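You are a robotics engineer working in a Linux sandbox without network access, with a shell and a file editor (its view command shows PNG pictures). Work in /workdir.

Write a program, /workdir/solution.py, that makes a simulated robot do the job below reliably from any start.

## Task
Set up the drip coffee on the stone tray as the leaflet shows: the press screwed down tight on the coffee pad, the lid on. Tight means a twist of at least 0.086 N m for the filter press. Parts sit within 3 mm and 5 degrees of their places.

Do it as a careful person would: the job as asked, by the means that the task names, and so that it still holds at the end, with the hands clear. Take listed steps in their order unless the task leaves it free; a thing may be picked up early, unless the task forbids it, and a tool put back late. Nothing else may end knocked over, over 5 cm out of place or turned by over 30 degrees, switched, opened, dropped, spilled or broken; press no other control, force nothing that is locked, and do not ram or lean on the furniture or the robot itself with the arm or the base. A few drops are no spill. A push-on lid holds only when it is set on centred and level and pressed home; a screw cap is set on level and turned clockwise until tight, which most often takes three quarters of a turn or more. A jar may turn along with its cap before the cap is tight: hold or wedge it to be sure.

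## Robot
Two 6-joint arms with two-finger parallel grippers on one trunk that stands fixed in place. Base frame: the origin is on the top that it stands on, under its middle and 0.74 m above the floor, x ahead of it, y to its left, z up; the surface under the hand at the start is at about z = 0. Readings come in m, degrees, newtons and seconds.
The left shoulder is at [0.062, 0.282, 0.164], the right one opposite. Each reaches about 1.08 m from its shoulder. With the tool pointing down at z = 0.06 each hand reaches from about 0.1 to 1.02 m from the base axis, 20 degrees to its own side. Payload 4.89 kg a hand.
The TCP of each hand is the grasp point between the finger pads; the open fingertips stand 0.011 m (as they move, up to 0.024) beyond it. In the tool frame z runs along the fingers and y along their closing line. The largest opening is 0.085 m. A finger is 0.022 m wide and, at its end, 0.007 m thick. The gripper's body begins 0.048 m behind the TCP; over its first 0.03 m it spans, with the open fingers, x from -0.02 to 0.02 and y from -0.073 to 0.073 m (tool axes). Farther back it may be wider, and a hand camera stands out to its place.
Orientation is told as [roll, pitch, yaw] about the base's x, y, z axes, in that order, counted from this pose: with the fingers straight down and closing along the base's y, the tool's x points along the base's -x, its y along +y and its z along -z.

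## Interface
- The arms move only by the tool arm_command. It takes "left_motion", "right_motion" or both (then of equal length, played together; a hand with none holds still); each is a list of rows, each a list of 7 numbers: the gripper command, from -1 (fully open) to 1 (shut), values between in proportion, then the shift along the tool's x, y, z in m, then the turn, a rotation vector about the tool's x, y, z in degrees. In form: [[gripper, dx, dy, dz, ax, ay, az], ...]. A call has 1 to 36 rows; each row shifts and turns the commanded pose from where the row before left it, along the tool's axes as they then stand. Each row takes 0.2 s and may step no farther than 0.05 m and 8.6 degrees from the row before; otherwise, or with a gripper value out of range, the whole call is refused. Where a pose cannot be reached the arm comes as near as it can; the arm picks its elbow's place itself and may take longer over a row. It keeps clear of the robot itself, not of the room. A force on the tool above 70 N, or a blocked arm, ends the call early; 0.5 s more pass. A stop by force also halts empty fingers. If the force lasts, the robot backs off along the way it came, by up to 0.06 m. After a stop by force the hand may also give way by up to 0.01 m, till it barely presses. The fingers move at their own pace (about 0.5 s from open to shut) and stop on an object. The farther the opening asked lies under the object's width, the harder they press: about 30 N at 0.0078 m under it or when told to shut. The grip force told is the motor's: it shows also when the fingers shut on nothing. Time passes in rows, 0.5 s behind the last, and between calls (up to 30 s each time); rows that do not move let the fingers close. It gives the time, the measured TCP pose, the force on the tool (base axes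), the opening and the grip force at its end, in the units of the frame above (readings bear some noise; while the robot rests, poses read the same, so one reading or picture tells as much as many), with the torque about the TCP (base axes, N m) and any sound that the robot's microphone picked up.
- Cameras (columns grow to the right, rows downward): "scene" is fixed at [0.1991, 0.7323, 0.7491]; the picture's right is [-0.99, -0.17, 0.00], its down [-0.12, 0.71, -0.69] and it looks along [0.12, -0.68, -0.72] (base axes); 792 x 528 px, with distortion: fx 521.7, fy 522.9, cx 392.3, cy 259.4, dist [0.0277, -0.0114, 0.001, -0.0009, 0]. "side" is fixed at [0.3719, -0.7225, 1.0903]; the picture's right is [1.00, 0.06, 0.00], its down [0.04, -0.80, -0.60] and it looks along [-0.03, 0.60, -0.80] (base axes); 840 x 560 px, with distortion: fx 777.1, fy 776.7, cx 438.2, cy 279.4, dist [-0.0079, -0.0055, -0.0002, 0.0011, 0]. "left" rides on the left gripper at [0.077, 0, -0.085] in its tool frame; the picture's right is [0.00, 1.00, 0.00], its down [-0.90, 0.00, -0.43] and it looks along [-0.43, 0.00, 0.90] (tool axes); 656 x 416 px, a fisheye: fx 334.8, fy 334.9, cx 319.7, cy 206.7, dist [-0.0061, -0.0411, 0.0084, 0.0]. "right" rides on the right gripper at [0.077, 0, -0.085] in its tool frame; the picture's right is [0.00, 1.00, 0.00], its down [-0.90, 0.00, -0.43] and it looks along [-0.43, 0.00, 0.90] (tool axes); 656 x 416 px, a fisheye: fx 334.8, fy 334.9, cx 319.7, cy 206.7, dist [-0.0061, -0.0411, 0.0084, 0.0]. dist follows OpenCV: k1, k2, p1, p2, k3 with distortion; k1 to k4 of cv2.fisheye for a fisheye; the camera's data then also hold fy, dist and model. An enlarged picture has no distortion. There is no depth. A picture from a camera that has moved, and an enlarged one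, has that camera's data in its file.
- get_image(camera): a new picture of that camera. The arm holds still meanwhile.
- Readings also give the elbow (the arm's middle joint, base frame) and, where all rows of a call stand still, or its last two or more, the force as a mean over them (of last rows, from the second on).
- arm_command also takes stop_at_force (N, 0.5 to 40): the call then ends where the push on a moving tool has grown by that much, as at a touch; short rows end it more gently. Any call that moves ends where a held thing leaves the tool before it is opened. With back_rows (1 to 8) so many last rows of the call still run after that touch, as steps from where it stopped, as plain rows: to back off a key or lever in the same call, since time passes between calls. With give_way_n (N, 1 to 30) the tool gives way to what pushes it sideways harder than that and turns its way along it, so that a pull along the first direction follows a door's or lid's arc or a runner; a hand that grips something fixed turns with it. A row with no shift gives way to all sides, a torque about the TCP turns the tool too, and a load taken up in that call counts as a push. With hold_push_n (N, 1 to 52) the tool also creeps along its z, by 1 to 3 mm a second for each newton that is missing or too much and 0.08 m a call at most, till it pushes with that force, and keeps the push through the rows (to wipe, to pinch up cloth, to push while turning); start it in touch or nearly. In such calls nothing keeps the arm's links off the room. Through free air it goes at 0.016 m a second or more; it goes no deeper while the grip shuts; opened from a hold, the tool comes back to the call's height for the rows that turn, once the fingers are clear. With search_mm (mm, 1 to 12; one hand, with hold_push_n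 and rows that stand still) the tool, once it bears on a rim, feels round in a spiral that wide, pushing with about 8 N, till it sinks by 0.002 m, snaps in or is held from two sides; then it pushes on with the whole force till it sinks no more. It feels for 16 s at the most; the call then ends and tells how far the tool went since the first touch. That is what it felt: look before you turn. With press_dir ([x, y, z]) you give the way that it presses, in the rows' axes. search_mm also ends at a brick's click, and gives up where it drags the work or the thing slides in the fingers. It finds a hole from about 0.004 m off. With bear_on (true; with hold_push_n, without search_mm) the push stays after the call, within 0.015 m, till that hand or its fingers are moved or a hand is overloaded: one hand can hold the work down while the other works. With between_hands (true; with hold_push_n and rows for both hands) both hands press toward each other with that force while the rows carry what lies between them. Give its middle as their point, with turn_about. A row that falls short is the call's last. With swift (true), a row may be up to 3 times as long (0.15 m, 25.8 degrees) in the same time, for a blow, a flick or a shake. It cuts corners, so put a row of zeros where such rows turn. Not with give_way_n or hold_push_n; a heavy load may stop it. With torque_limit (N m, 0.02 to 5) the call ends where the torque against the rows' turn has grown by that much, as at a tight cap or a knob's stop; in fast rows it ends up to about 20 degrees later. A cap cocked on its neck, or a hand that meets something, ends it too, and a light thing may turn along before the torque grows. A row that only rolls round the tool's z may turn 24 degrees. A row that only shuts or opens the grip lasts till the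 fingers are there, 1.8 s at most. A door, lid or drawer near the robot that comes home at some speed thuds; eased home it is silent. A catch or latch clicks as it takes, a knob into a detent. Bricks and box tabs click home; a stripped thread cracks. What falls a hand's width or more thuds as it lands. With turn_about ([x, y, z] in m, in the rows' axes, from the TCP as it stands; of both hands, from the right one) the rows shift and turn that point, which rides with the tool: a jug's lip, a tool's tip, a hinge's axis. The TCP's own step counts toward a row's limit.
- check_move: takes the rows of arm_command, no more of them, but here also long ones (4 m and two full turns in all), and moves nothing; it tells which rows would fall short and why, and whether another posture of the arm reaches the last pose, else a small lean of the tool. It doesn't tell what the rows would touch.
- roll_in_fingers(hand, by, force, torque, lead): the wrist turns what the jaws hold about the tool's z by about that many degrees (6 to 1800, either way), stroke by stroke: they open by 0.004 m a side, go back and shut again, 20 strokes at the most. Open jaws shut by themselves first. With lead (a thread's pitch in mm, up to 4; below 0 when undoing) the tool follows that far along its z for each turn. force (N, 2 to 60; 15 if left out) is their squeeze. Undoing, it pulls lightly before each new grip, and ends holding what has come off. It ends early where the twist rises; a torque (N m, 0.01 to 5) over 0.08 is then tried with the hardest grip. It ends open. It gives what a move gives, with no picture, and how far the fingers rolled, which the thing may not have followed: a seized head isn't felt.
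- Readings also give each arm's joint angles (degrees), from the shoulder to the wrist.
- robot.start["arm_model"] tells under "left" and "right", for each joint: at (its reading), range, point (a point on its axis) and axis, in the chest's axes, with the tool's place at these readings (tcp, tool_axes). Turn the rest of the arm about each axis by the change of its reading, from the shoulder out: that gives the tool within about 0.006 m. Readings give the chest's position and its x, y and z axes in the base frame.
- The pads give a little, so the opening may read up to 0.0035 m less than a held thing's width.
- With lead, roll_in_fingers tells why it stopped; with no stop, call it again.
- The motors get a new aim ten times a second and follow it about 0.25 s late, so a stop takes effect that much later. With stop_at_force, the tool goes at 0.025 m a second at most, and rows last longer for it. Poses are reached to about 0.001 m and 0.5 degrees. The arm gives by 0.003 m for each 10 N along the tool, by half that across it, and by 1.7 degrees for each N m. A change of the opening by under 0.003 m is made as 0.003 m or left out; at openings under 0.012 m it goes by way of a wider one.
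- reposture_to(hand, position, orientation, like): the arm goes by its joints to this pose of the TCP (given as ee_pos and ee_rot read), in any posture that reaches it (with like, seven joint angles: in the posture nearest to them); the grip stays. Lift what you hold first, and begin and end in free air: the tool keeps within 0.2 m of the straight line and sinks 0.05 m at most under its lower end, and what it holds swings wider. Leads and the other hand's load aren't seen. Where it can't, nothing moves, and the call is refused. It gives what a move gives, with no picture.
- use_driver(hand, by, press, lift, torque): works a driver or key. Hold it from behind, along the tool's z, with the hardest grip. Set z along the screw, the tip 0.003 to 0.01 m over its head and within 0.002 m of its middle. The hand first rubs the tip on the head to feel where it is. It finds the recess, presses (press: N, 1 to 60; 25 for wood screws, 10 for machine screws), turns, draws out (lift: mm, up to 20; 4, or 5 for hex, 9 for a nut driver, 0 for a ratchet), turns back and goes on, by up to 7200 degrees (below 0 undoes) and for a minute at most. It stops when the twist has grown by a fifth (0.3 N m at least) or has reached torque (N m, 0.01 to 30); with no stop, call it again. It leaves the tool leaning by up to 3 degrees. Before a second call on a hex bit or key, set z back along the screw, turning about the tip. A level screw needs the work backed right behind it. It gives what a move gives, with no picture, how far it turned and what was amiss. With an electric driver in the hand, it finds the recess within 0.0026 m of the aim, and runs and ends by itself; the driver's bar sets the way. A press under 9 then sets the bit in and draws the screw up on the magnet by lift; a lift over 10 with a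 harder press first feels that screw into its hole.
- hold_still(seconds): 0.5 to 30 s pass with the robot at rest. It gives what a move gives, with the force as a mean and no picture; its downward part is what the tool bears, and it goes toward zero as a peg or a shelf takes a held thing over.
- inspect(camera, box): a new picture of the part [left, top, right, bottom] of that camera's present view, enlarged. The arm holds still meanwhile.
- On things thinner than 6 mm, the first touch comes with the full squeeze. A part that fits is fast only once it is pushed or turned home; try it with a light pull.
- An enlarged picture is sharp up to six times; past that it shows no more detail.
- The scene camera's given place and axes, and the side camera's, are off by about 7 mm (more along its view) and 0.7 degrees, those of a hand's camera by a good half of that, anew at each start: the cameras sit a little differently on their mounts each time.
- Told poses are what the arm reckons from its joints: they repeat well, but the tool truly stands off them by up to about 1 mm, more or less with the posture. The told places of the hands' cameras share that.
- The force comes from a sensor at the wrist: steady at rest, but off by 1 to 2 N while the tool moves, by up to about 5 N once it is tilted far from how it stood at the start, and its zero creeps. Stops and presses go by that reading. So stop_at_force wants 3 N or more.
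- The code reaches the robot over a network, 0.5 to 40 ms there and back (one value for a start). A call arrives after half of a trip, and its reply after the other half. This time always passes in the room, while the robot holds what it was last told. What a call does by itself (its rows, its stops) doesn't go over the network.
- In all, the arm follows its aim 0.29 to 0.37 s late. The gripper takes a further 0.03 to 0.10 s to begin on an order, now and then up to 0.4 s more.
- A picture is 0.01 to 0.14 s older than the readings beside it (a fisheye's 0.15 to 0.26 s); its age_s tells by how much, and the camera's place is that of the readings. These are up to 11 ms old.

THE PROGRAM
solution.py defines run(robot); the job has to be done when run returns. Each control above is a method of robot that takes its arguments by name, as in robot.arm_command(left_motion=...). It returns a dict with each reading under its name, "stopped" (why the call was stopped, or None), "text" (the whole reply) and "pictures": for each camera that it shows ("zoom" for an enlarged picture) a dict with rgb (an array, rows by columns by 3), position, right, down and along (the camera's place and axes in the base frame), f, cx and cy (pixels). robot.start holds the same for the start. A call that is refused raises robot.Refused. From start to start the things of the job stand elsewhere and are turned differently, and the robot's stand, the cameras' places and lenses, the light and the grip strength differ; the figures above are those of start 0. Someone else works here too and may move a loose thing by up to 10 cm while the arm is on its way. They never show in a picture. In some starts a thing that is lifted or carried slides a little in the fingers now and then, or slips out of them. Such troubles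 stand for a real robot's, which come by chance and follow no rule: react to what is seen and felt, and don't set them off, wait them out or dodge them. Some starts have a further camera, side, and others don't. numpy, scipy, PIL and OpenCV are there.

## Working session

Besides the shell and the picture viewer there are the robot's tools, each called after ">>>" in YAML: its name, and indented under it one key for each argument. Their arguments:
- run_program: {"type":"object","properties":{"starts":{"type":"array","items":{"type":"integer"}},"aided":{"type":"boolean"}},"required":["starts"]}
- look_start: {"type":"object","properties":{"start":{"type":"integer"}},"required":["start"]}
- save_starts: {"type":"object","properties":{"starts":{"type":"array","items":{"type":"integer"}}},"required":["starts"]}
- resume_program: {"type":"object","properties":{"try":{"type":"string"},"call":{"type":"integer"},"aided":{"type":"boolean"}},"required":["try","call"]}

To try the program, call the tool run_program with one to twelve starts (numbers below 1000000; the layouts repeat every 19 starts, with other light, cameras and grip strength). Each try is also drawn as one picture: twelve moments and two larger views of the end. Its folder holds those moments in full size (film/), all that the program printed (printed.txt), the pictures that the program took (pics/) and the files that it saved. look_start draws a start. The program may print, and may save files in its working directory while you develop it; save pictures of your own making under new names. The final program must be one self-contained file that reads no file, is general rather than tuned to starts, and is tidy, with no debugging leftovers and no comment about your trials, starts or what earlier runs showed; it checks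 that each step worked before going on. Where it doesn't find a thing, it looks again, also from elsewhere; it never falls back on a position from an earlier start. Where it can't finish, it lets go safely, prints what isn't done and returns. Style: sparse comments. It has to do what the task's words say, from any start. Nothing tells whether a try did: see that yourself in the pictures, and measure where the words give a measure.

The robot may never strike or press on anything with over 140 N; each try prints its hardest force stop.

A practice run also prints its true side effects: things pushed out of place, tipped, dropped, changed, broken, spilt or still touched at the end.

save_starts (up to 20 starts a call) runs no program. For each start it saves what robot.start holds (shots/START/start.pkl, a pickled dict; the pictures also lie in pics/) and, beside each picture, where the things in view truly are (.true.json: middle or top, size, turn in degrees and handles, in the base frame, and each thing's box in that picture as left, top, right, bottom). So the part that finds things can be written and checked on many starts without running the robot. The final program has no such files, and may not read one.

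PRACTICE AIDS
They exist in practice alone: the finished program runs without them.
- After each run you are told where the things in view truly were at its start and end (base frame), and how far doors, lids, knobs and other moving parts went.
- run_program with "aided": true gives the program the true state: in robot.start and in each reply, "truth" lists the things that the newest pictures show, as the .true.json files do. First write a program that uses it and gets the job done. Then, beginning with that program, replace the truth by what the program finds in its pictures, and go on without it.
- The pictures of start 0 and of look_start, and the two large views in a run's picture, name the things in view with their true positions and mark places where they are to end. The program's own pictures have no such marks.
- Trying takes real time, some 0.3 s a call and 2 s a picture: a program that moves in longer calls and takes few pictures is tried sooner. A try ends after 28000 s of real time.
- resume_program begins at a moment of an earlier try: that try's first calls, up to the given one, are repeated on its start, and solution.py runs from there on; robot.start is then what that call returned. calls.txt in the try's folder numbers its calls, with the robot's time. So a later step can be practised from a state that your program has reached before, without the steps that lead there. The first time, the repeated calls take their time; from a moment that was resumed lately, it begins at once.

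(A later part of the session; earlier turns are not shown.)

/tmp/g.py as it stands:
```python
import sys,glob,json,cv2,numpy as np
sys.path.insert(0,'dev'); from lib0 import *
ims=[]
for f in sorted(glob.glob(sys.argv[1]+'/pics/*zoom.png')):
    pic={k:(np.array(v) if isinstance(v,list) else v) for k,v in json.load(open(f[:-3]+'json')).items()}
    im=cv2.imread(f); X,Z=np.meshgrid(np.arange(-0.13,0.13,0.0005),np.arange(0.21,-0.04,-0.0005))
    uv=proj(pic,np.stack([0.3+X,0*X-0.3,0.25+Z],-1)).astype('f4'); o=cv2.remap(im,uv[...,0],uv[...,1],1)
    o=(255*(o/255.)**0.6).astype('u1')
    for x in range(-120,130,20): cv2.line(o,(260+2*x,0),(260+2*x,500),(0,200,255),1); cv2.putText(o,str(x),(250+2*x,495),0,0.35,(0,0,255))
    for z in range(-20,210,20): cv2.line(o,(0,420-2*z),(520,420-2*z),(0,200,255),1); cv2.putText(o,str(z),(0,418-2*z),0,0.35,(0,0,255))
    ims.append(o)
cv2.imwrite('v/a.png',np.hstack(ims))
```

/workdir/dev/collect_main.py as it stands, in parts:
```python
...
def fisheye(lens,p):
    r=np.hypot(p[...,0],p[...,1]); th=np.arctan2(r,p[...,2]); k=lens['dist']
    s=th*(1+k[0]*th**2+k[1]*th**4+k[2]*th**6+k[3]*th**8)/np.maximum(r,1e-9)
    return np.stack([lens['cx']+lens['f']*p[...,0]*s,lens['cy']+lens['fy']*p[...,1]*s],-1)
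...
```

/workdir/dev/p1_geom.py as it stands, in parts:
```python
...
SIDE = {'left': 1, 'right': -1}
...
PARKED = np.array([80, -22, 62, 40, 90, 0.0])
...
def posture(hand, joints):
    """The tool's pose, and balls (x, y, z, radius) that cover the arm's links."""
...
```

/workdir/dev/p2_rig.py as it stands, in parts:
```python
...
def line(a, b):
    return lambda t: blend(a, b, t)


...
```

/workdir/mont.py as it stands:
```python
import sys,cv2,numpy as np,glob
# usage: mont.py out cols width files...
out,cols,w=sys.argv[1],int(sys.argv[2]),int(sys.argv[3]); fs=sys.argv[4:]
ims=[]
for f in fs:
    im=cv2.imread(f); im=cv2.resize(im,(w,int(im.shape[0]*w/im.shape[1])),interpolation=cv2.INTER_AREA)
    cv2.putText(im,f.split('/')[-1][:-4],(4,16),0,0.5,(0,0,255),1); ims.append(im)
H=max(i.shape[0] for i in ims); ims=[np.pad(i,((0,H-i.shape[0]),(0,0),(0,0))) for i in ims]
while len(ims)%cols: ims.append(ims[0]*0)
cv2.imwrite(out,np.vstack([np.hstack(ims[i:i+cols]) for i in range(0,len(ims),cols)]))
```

View /workdir/v/a.png

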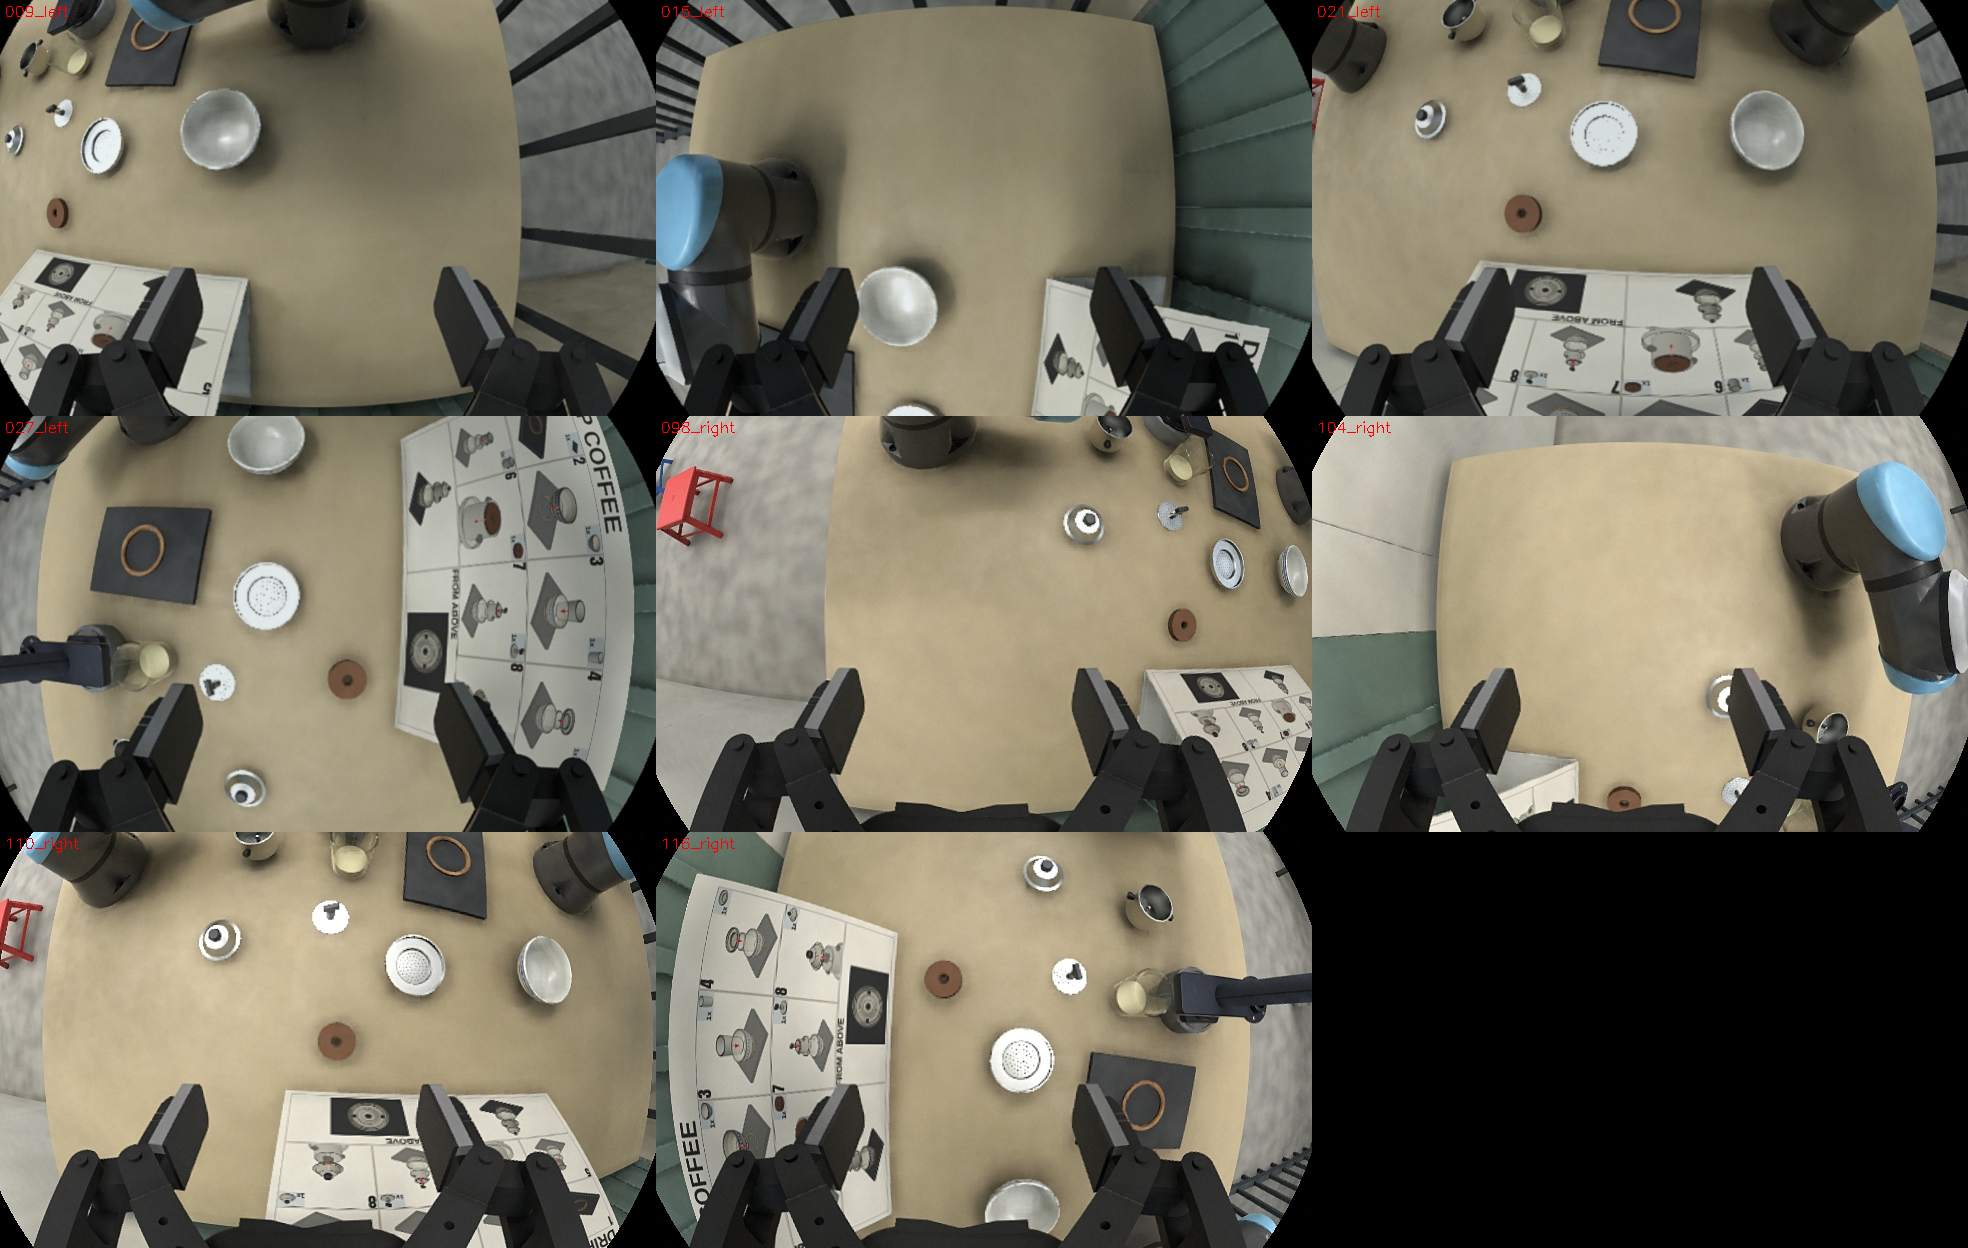

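View /workdir/v/b.png

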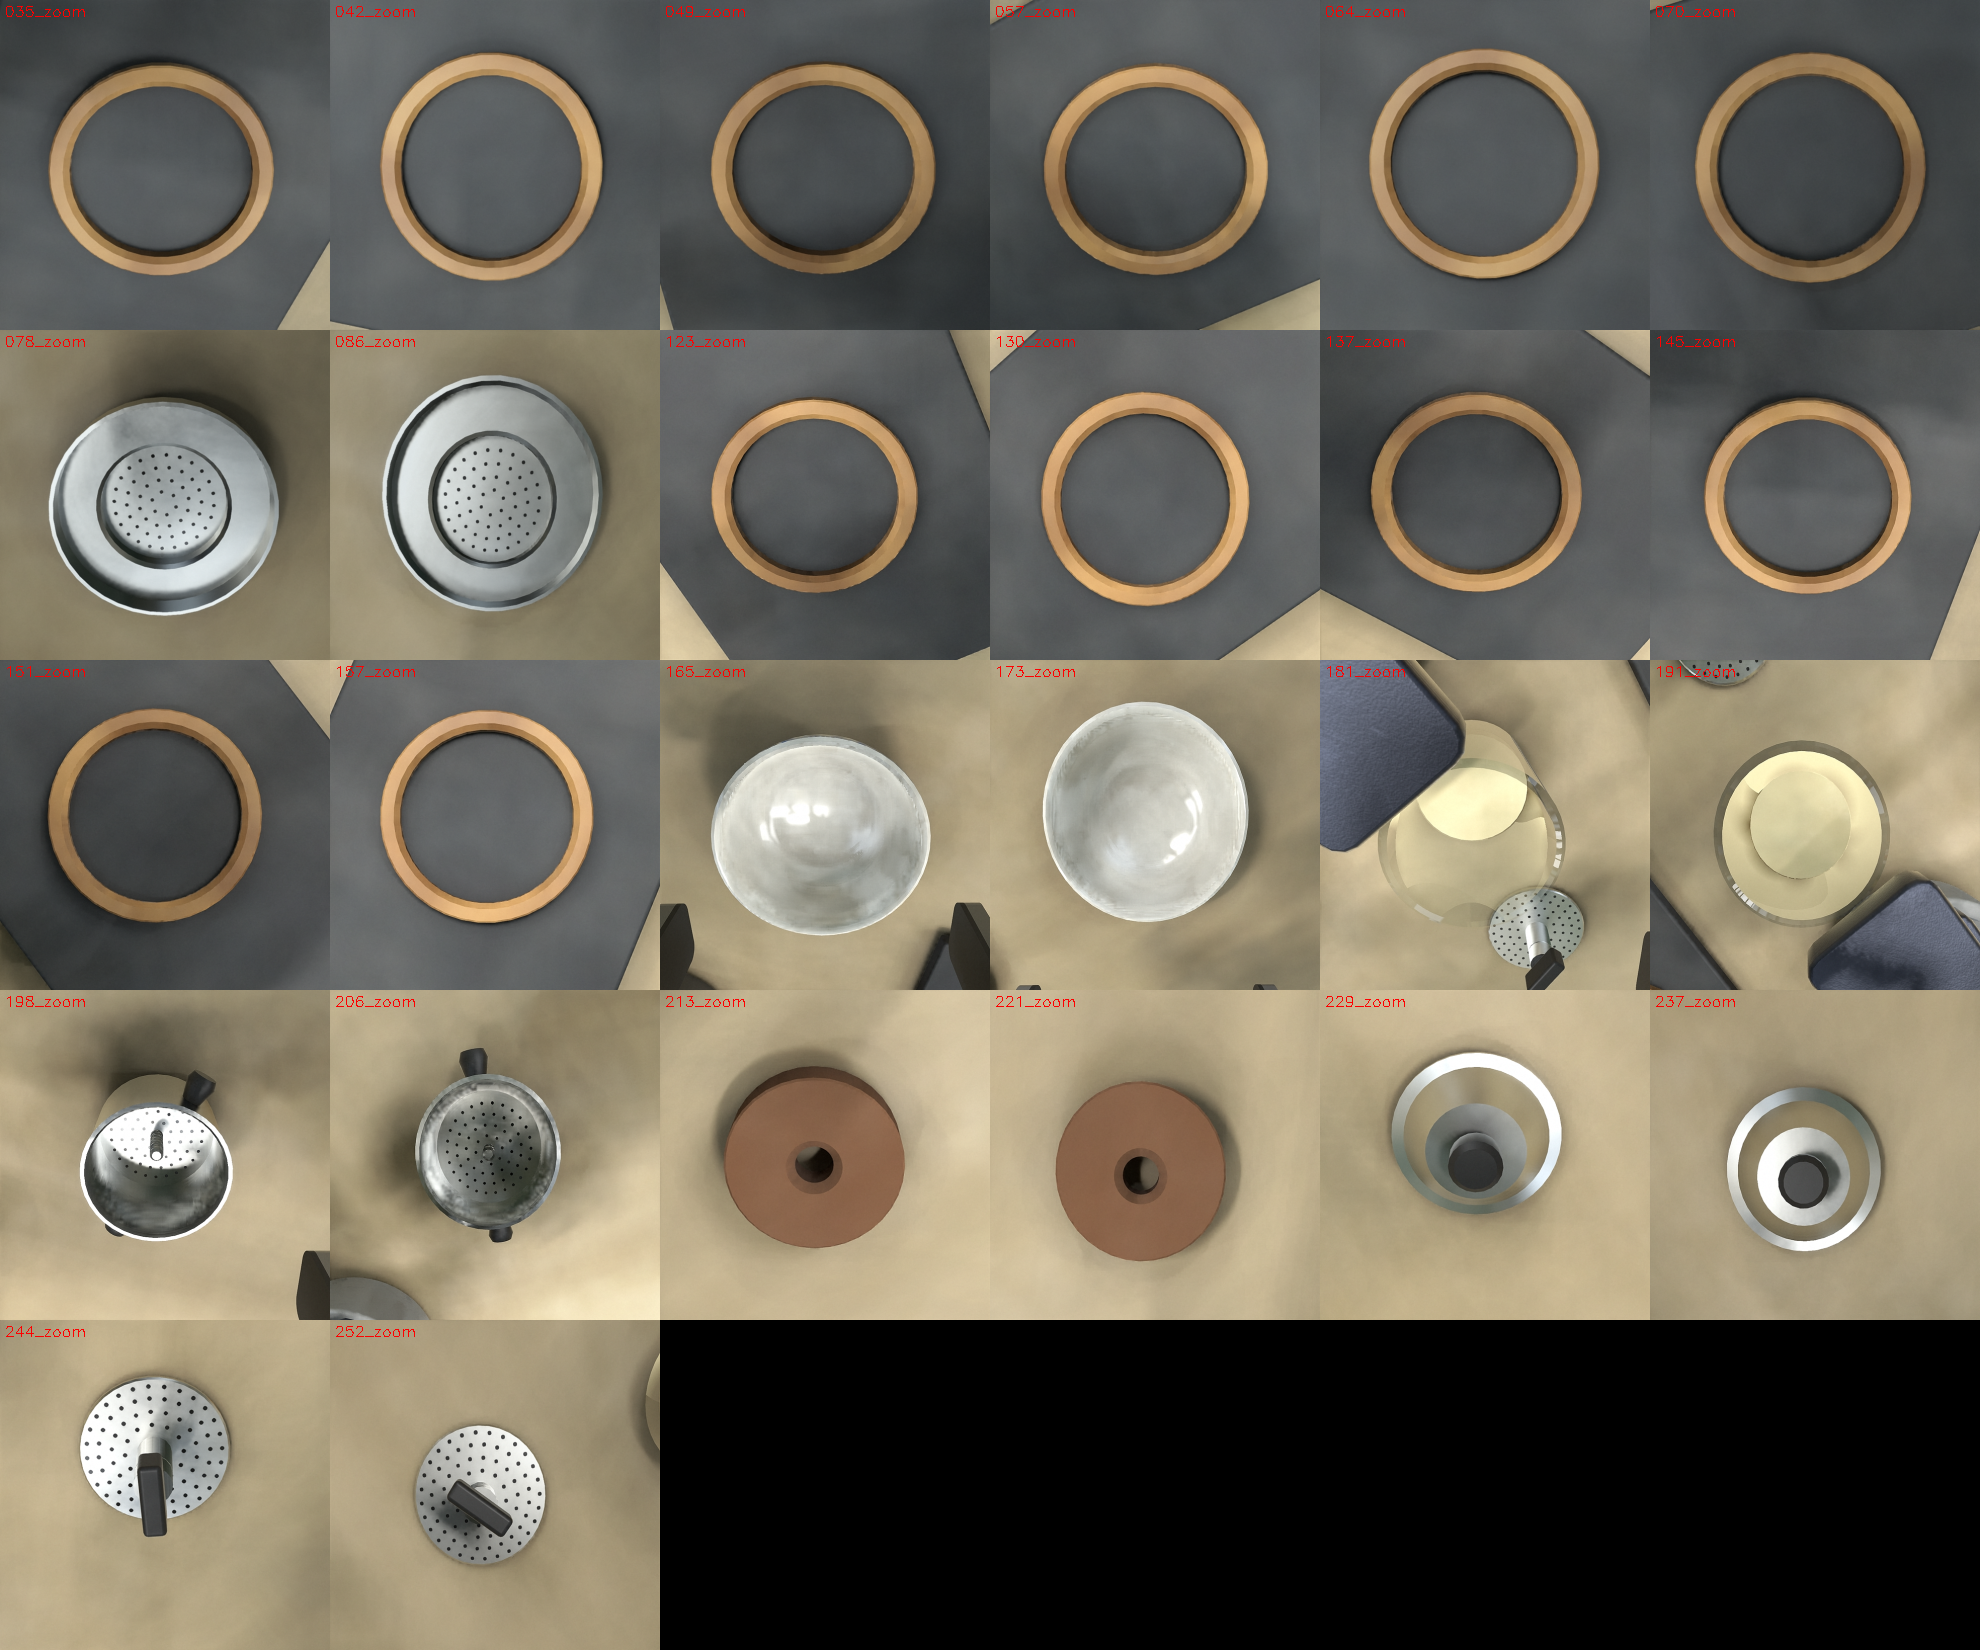

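View /workdir/runs/013_start111/film.png

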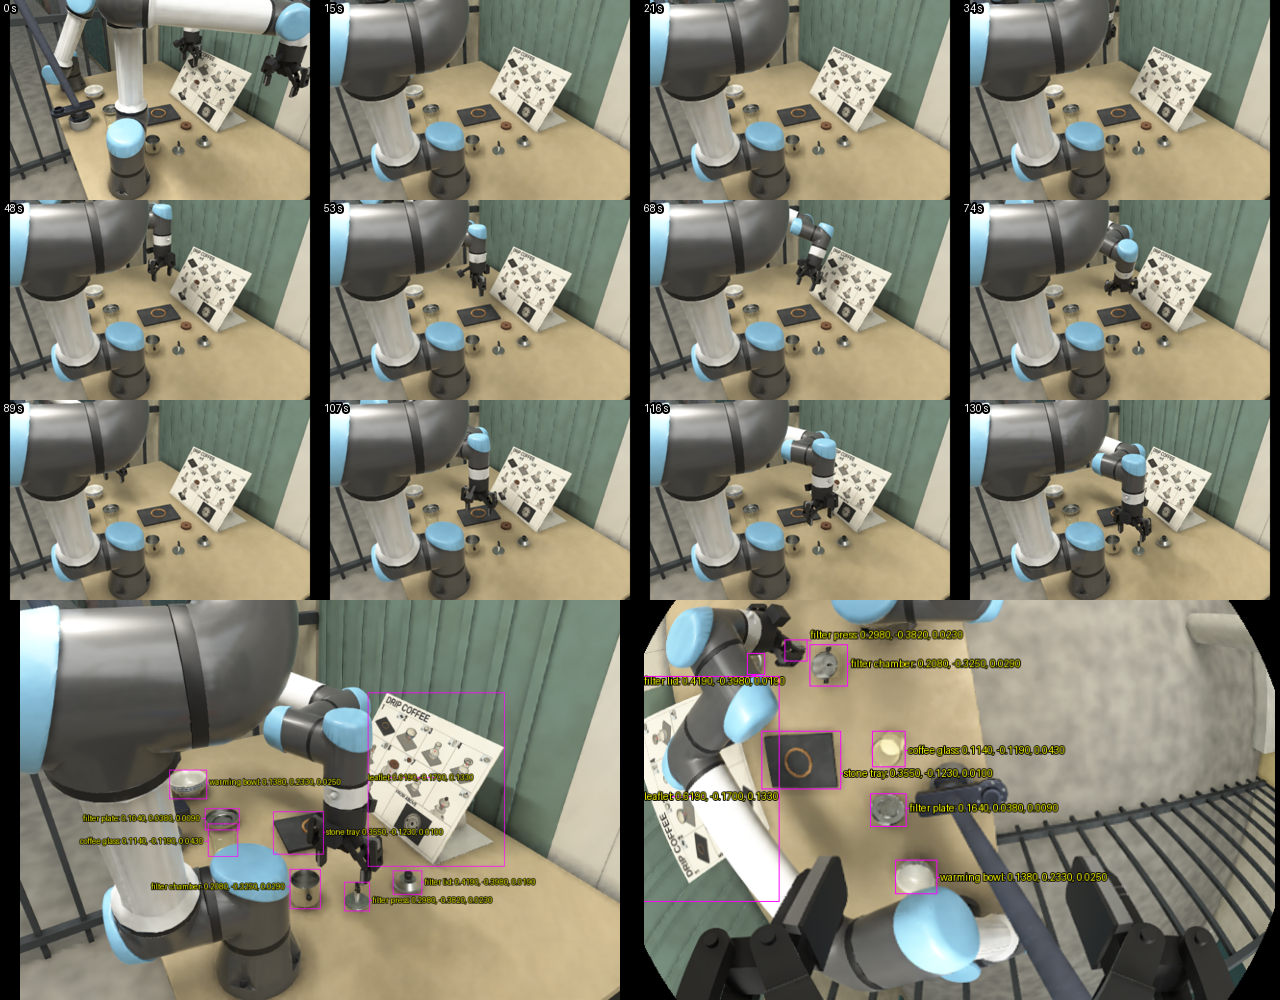

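```bash
cd /workdir && cat > /tmp/crop.py <<'E'
import cv2,sys,numpy as np
def crop(f,x0,y0,x1,y1,s):
    im=cv2.imread(f)[y0:y1,x0:x1]; im=cv2.resize(im,None,fx=s,fy=s,interpolation=cv2.INTER_CUBIC)
    im=(255*(im/255.)**0.6).astype('uint8')
    for x in range((x0+9)//10*10,x1,10):
        cv2.line(im,((x-x0)*s+s//2,0),((x-x0)*s+s//2,8),(0,0,255),1)
        if x%20==0: cv2.putText(im,str(x),((x-x0)*s-10,22),0,0.4,(0,0,255),1)
    for y in range((y0+9)//10*10,y1,10):
        cv2.line(im,(0,(y-y0)*s+s//2),(8,(y-y0)*s+s//2),(0,0,255),1)
        if y%20==0: cv2.putText(im,str(y),(10,(y-y0)*s+6),0,0.4,(0,0,255),1)
    return im
a=crop('runs/013_start100/pics/027_left.png',0,160,200,320,5)
b=crop('runs/013_start100/pics/116_right.png',456,90,656,250,5)
cv2.imwrite('v/a.png',np.hstack([a,b]))
E
python3 /tmp/crop.py; cat dev/p1_geom.py > /tmp/g.py; cd /tmp; python3 -c "
from g import *
np.set_printoptions(precision=3,suppress=True)
for h in SIDE:
    P,b=posture(h,PARKED); print(h,P[:3,3],P[:3,2]); 
print(b)
"
```

```text
left [-0.038  0.207  0.616] [-0. -0. -1.]
right [-0.038 -0.207  0.616] [-0.  0. -1.]
[[-0.076 -0.396  0.164  0.062]
 [-0.081 -0.422  0.23   0.062]
 [-0.085 -0.448  0.295  0.062]
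 [-0.09  -0.474  0.361  0.062]
 [-0.094 -0.501  0.427  0.062]
 [-0.099 -0.527  0.492  0.062]
 [-0.104 -0.553  0.558  0.062]
 [ 0.032 -0.577  0.558  0.066]
 [ 0.04  -0.535  0.608  0.063]
 [ 0.047 -0.494  0.658  0.061]
 [ 0.054 -0.453  0.708  0.058]
 [ 0.062 -0.411  0.758  0.055]
 [ 0.069 -0.37   0.808  0.053]
 [ 0.076 -0.329  0.858  0.05 ]
 [ 0.096 -0.332  0.858  0.048]
 [ 0.007 -0.316  0.858  0.048]
 [-0.059 -0.325  0.858  0.048]
 [-0.048 -0.266  0.858  0.048]
 [-0.038 -0.207  0.858  0.048]
 [-0.038 -0.207  0.878  0.048]
 [ 0.06  -0.42   0.164  0.075]
 [ 0.06  -0.42   0.06   0.08 ]]
```

View /workdir/v/a.png

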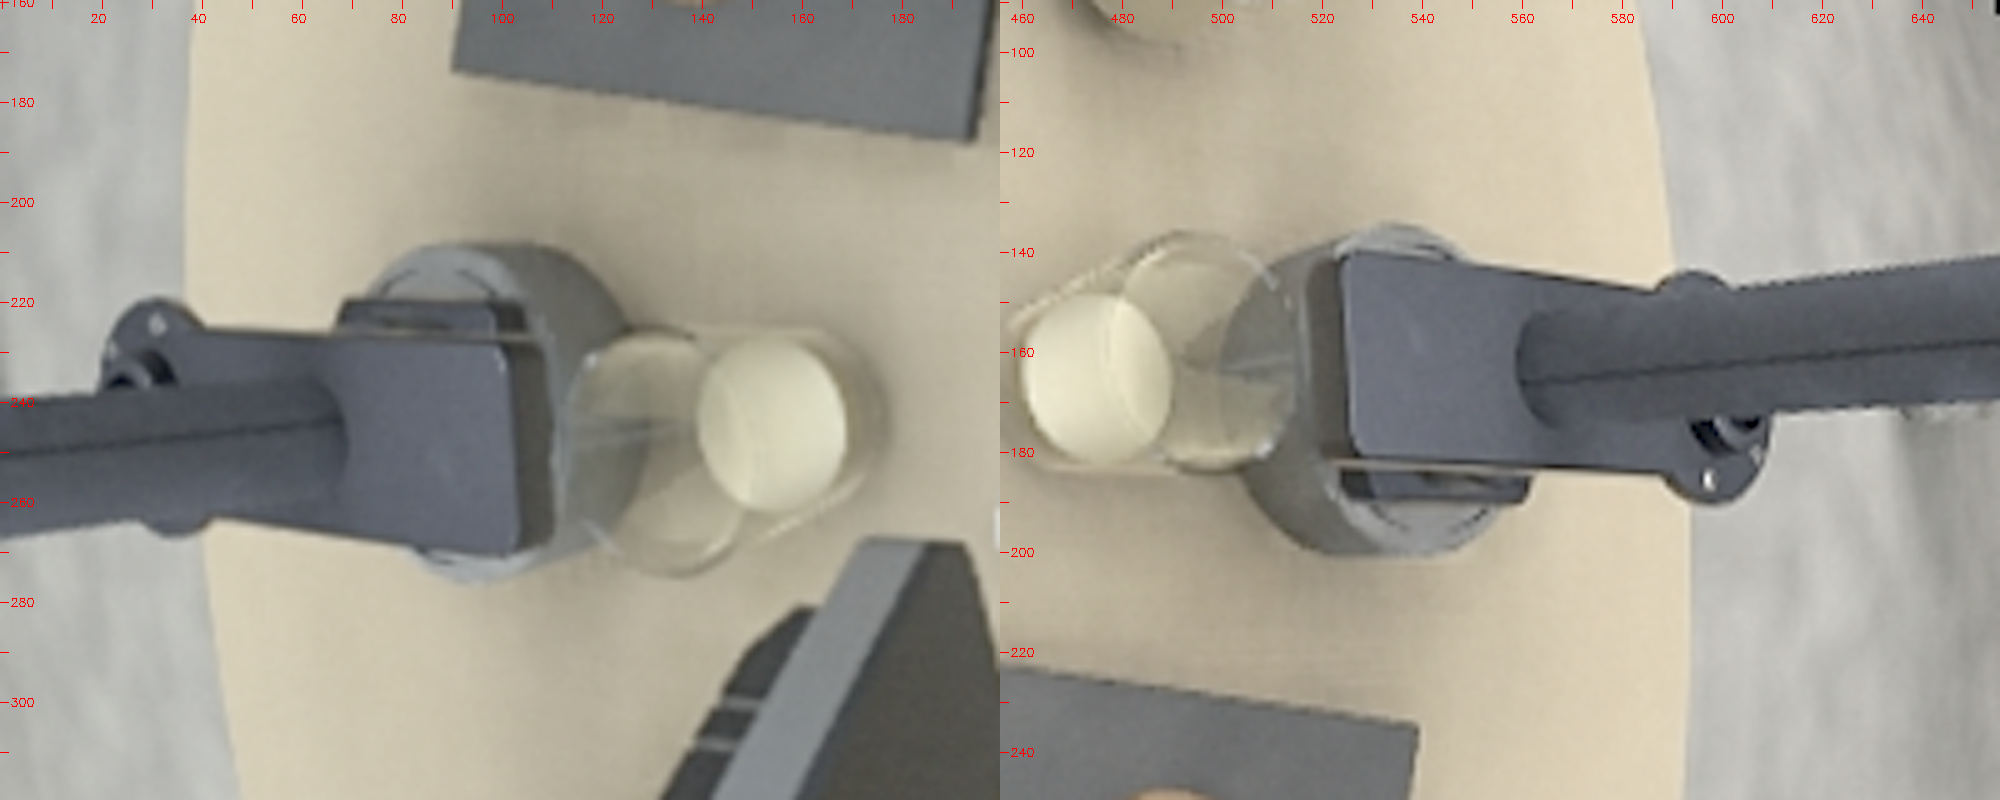

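```bash
cd /workdir && cat > /tmp/tri.py <<'E'
import json,numpy as np,cv2
def ray(f,u,v):
    j=json.load(open(f)); R=np.stack([j['right'],j['down'],j['along']],1)
    if 'dist' in j:
        K=np.array([[j['f'],0,j['cx']],[0,j['fy'],j['cy']],[0,0,1]]); p=cv2.fisheye.undistortPoints(np.array([[[u,v]]],float),K,np.array(j['dist']))[0,0]
    else: p=[(u-j['cx'])/j['f'],(v-j['cy'])/j['f']]
    d=R@np.r_[p,1]; return np.array(j['position']),d/np.linalg.norm(d)
def tri(*obs):
    A=0;b=0
    for o in obs:
        p,d=ray(*o); M=np.eye(3)-np.outer(d,d); A=A+M;b=b+M@p
    return np.linalg.solve(A,b)
def atz(o,z):
    p,d=ray(*o); return p+d*(z-p[2])/d[2]
if __name__=='__main__':
    D='runs/013_start100/pics/'
    np.set_printoptions(precision=3,suppress=True)
    for z in (0.05,0.06,0.08,0.1,0.12):
        print(z,atz((D+'027_left.json',101,229),z),atz((D+'027_left.json',103,269),z),'|',atz((D+'181_zoom.json',212,160),z),atz((D+'181_zoom.json',20,385),z),'|',atz((D+'191_zoom.json',460,450),z),atz((D+'191_zoom.json',300,620),z))
    print('puck foot',atz((D+'027_left.json',129,243),0),atz((D+'027_left.json',105,209),0.02))
    for z in (0.06,0.08,0.1): print('pole foot',z,atz((D+'027_left.json',68,247),z),'rear',atz((D+'027_left.json',20,243),z))
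E
python3 /tmp/tri.py; python3 mont.py v/a.png 3 656 runs/013_start100/pics/{181,191}_zoom.png runs/013_start100/pics/000_s{cene,ide}.png shots/{2,3,4}/pics/000_scene.png shots/3/pics/000_side.png shots/1/pics/000_side.png
```

```text
0.05 [0.019 0.019 0.05 ] [ 0.018 -0.038  0.05 ] | [0.068 0.003 0.05 ] [ 0.076 -0.055  0.05 ] | [ 0.067 -0.012  0.05 ] [0.06  0.041 0.05 ]
0.06 [0.027 0.02  0.06 ] [ 0.026 -0.036  0.06 ] | [0.067 0.005 0.06 ] [ 0.075 -0.05   0.06 ] | [ 0.07  -0.011  0.06 ] [0.063 0.038 0.06 ]
0.08 [0.042 0.022 0.08 ] [ 0.042 -0.032  0.08 ] | [0.064 0.01  0.08 ] [ 0.071 -0.04   0.08 ] | [ 0.075 -0.011  0.08 ] [0.069 0.033 0.08 ]
0.1 [0.058 0.023 0.1  ] [ 0.057 -0.027  0.1  ] | [0.062 0.014 0.1  ] [ 0.068 -0.029  0.1  ] | [ 0.081 -0.011  0.1  ] [0.075 0.028 0.1  ]
0.12 [0.073 0.025 0.12 ] [ 0.073 -0.023  0.12 ] | [0.059 0.019 0.12 ] [ 0.064 -0.019  0.12 ] | [ 0.086 -0.011  0.12 ] [0.082 0.022 0.12 ]
puck foot [ 0.038 -0.005  0.   ] [0.005 0.048 0.02 ]
pole foot 0.06 [-0.047 -0.009  0.06 ] rear [-0.189 -0.012  0.06 ]
pole foot 0.08 [-0.027 -0.006  0.08 ] rear [-0.162 -0.008  0.08 ]
pole foot 0.1 [-0.008 -0.003  0.1  ] rear [-0.136 -0.005  0.1  ]
```

View /workdir/v/a.png

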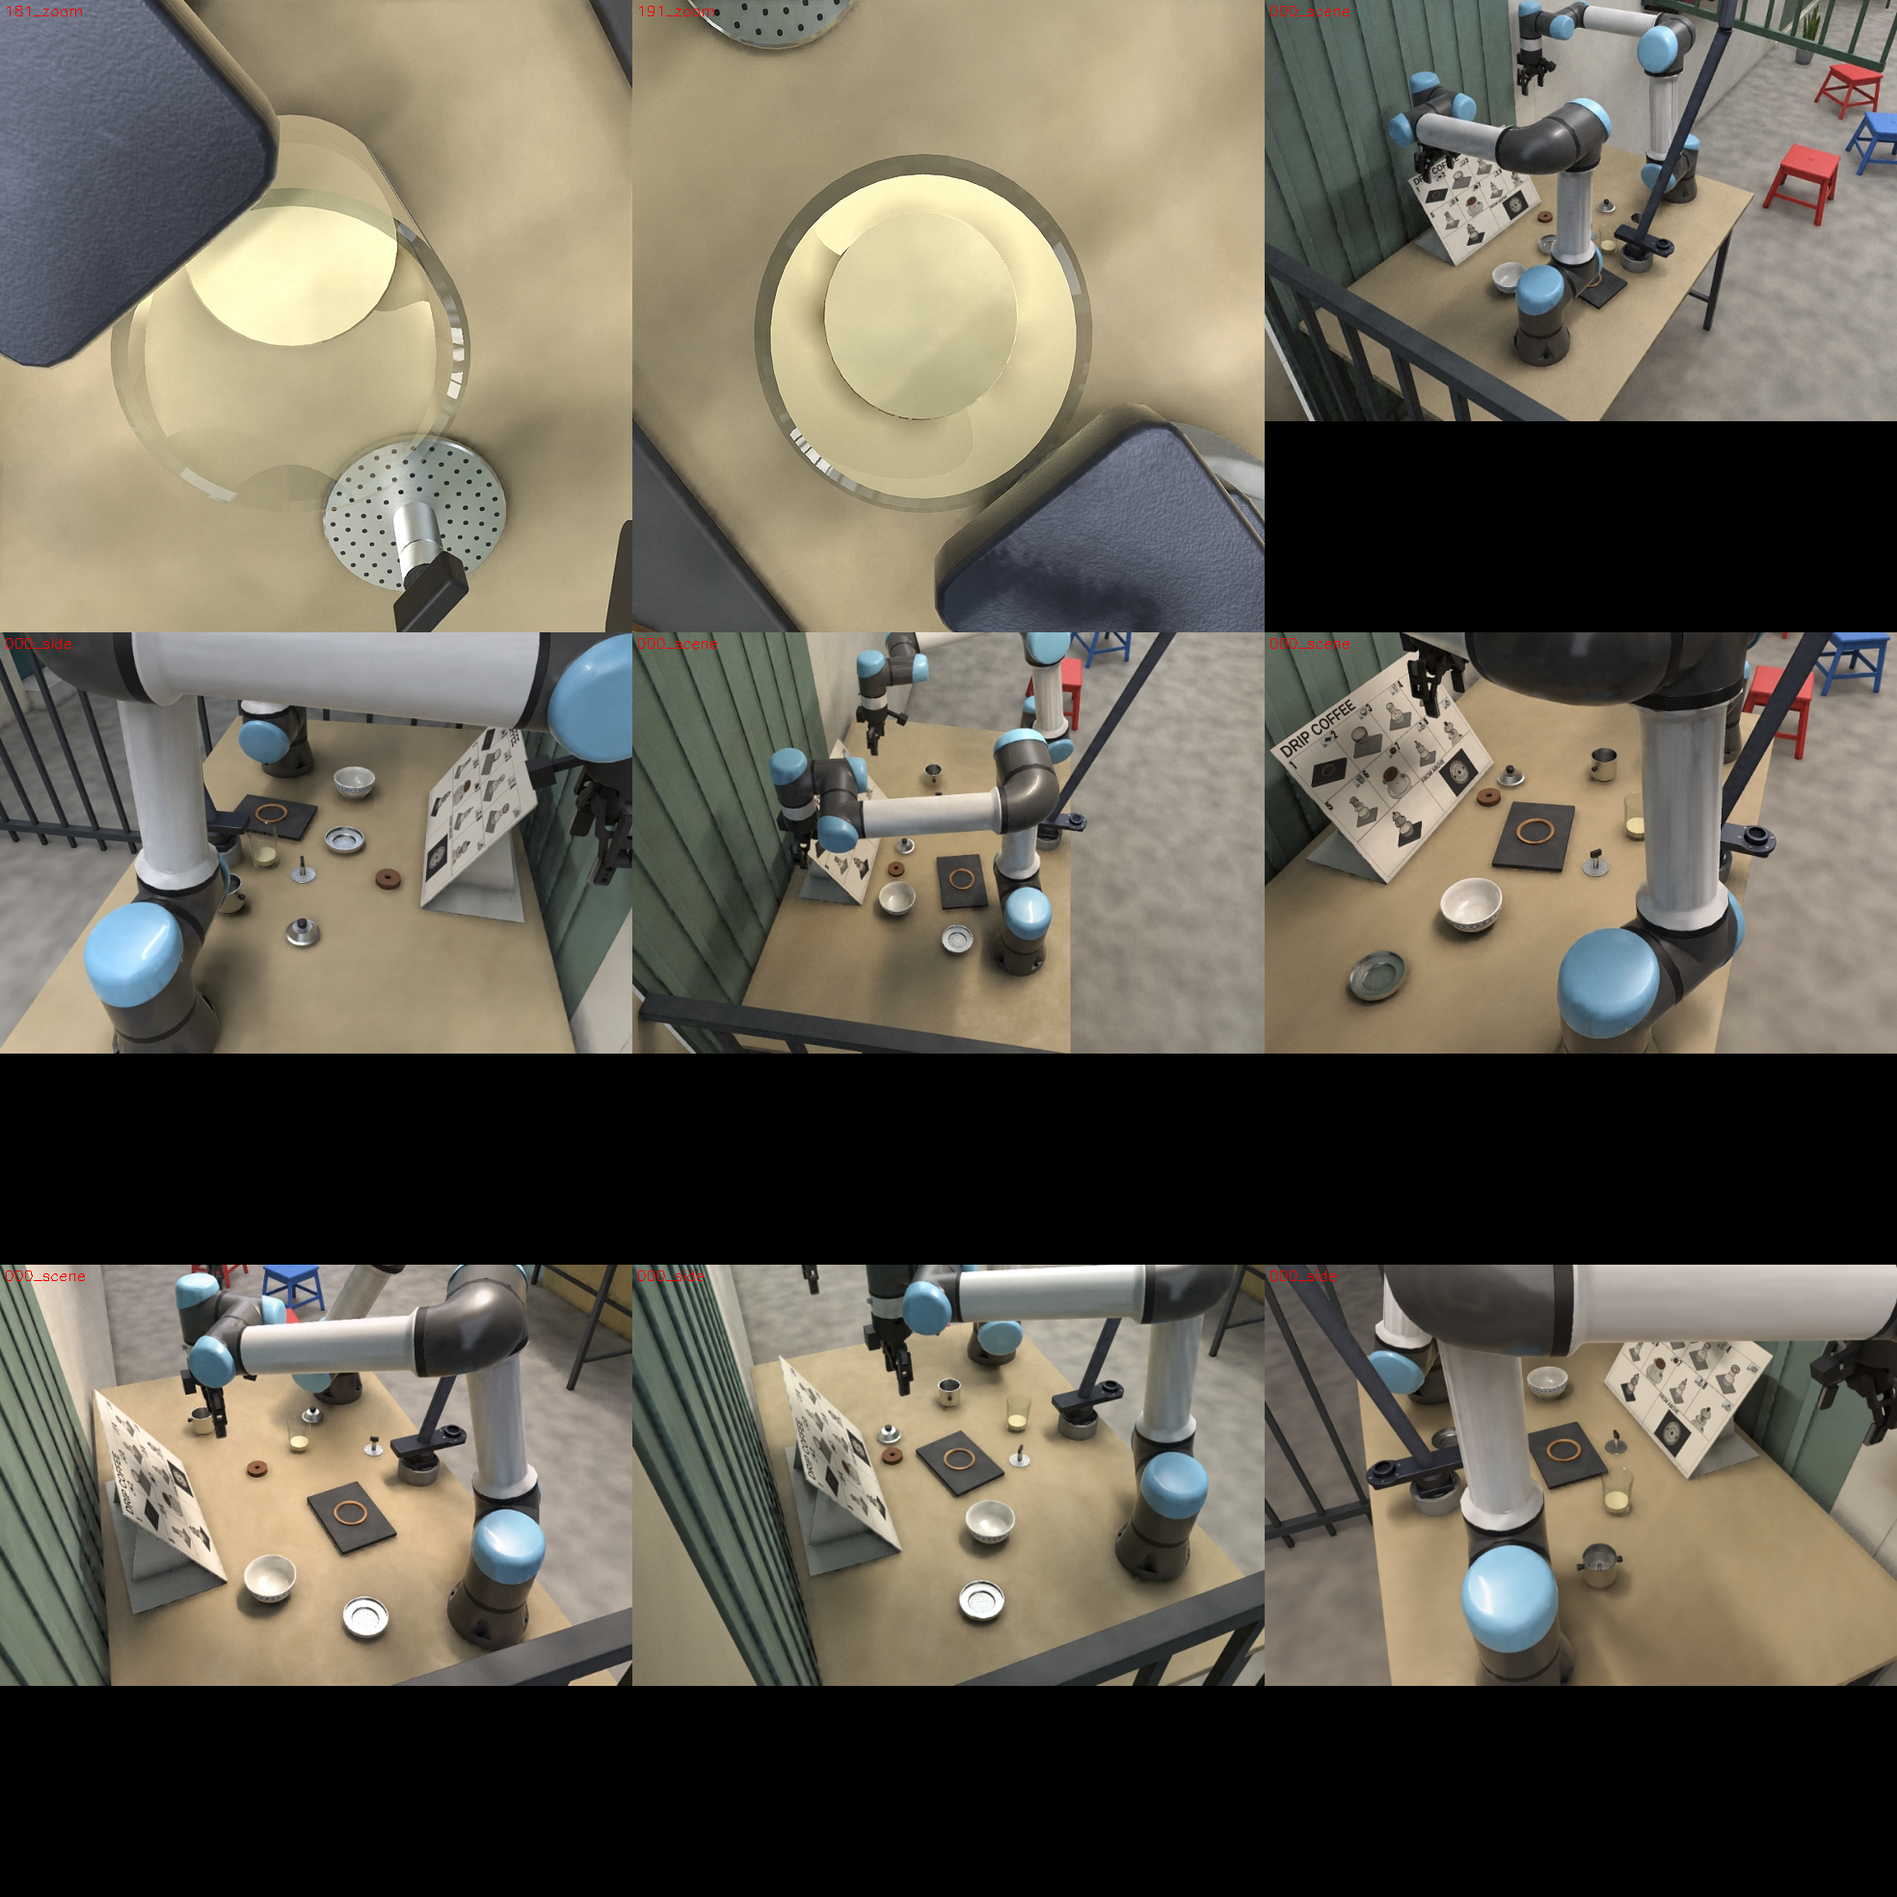

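```bash
cd /workdir && cat > /tmp/t2.py <<'E'
import sys; sys.path.insert(0,'/tmp')
from tri import *
import pickle
np.set_printoptions(precision=3,suppress=True)
def ray2(f,u,v):
    j=json.load(open(f)); R=np.stack([j['right'],j['down'],j['along']],1)
    d=R@np.r_[(u-j['cx'])/j['f'],(v-j['cy'])/j['f'],1]; return np.array(j['position']),d
def aty(f,u,v,y=0,ax=1):
    p,d=ray2(f,u,v); return p+d*(y-p[ax])/d[ax]
for f,pts in [('runs/013_start100/pics/000_scene.json',[(1675-1288,230),(1757-1288,30)]),('shots/2/pics/000_scene.json',[(1090-644,800-644),(1185-644,648-644)])]:
    W=cv2.imread(f[:-4]+'png').shape[1]; s=W/644
    print([aty(f,u*s,v*s) for u,v in pts])
# table edges in 009_left/015_left
D='runs/013_start100/pics/'
print('left edge',atz((D+'009_left.json',520,200),0),'far edge',atz((D+'009_left.json',300,407),0),atz((D+'015_left.json',1175-656,150),0))
print('right edge',atz((D+'098_right.json',826-656,620-416),0),'near edge',atz((D+'027_left.json',37,200),0))
# fence: top rail in scene pictures
for s in range(19):
    d=pickle.load(open(f'shots/{s}/start.pkl','rb'))
    t={x['name']:x for x in json.load(open(f'shots/{s}/pics/000_scene.true.json'))} if 0 else None
E
python3 /tmp/t2.py; python3 mont.py v/a.png 5 390 shots/{0,1,2,3,4,5,6,7,8,9,10,11,12,13,14,15,16,17,18}/pics/000_left.png
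```

```text
[array([-0.017,  0.   ,  0.185]), array([-0.165,  0.   ,  0.787])]
[array([-0.008,  0.   ,  0.26 ]), array([-0.132,  0.   ,  0.74 ])]
left edge [0.35  0.729 0.   ] far edge [0.67  0.389 0.   ] [0.669 0.51  0.   ]
right edge [ 0.354 -0.566  0.   ] near edge [-0.198  0.064  0.   ]
```

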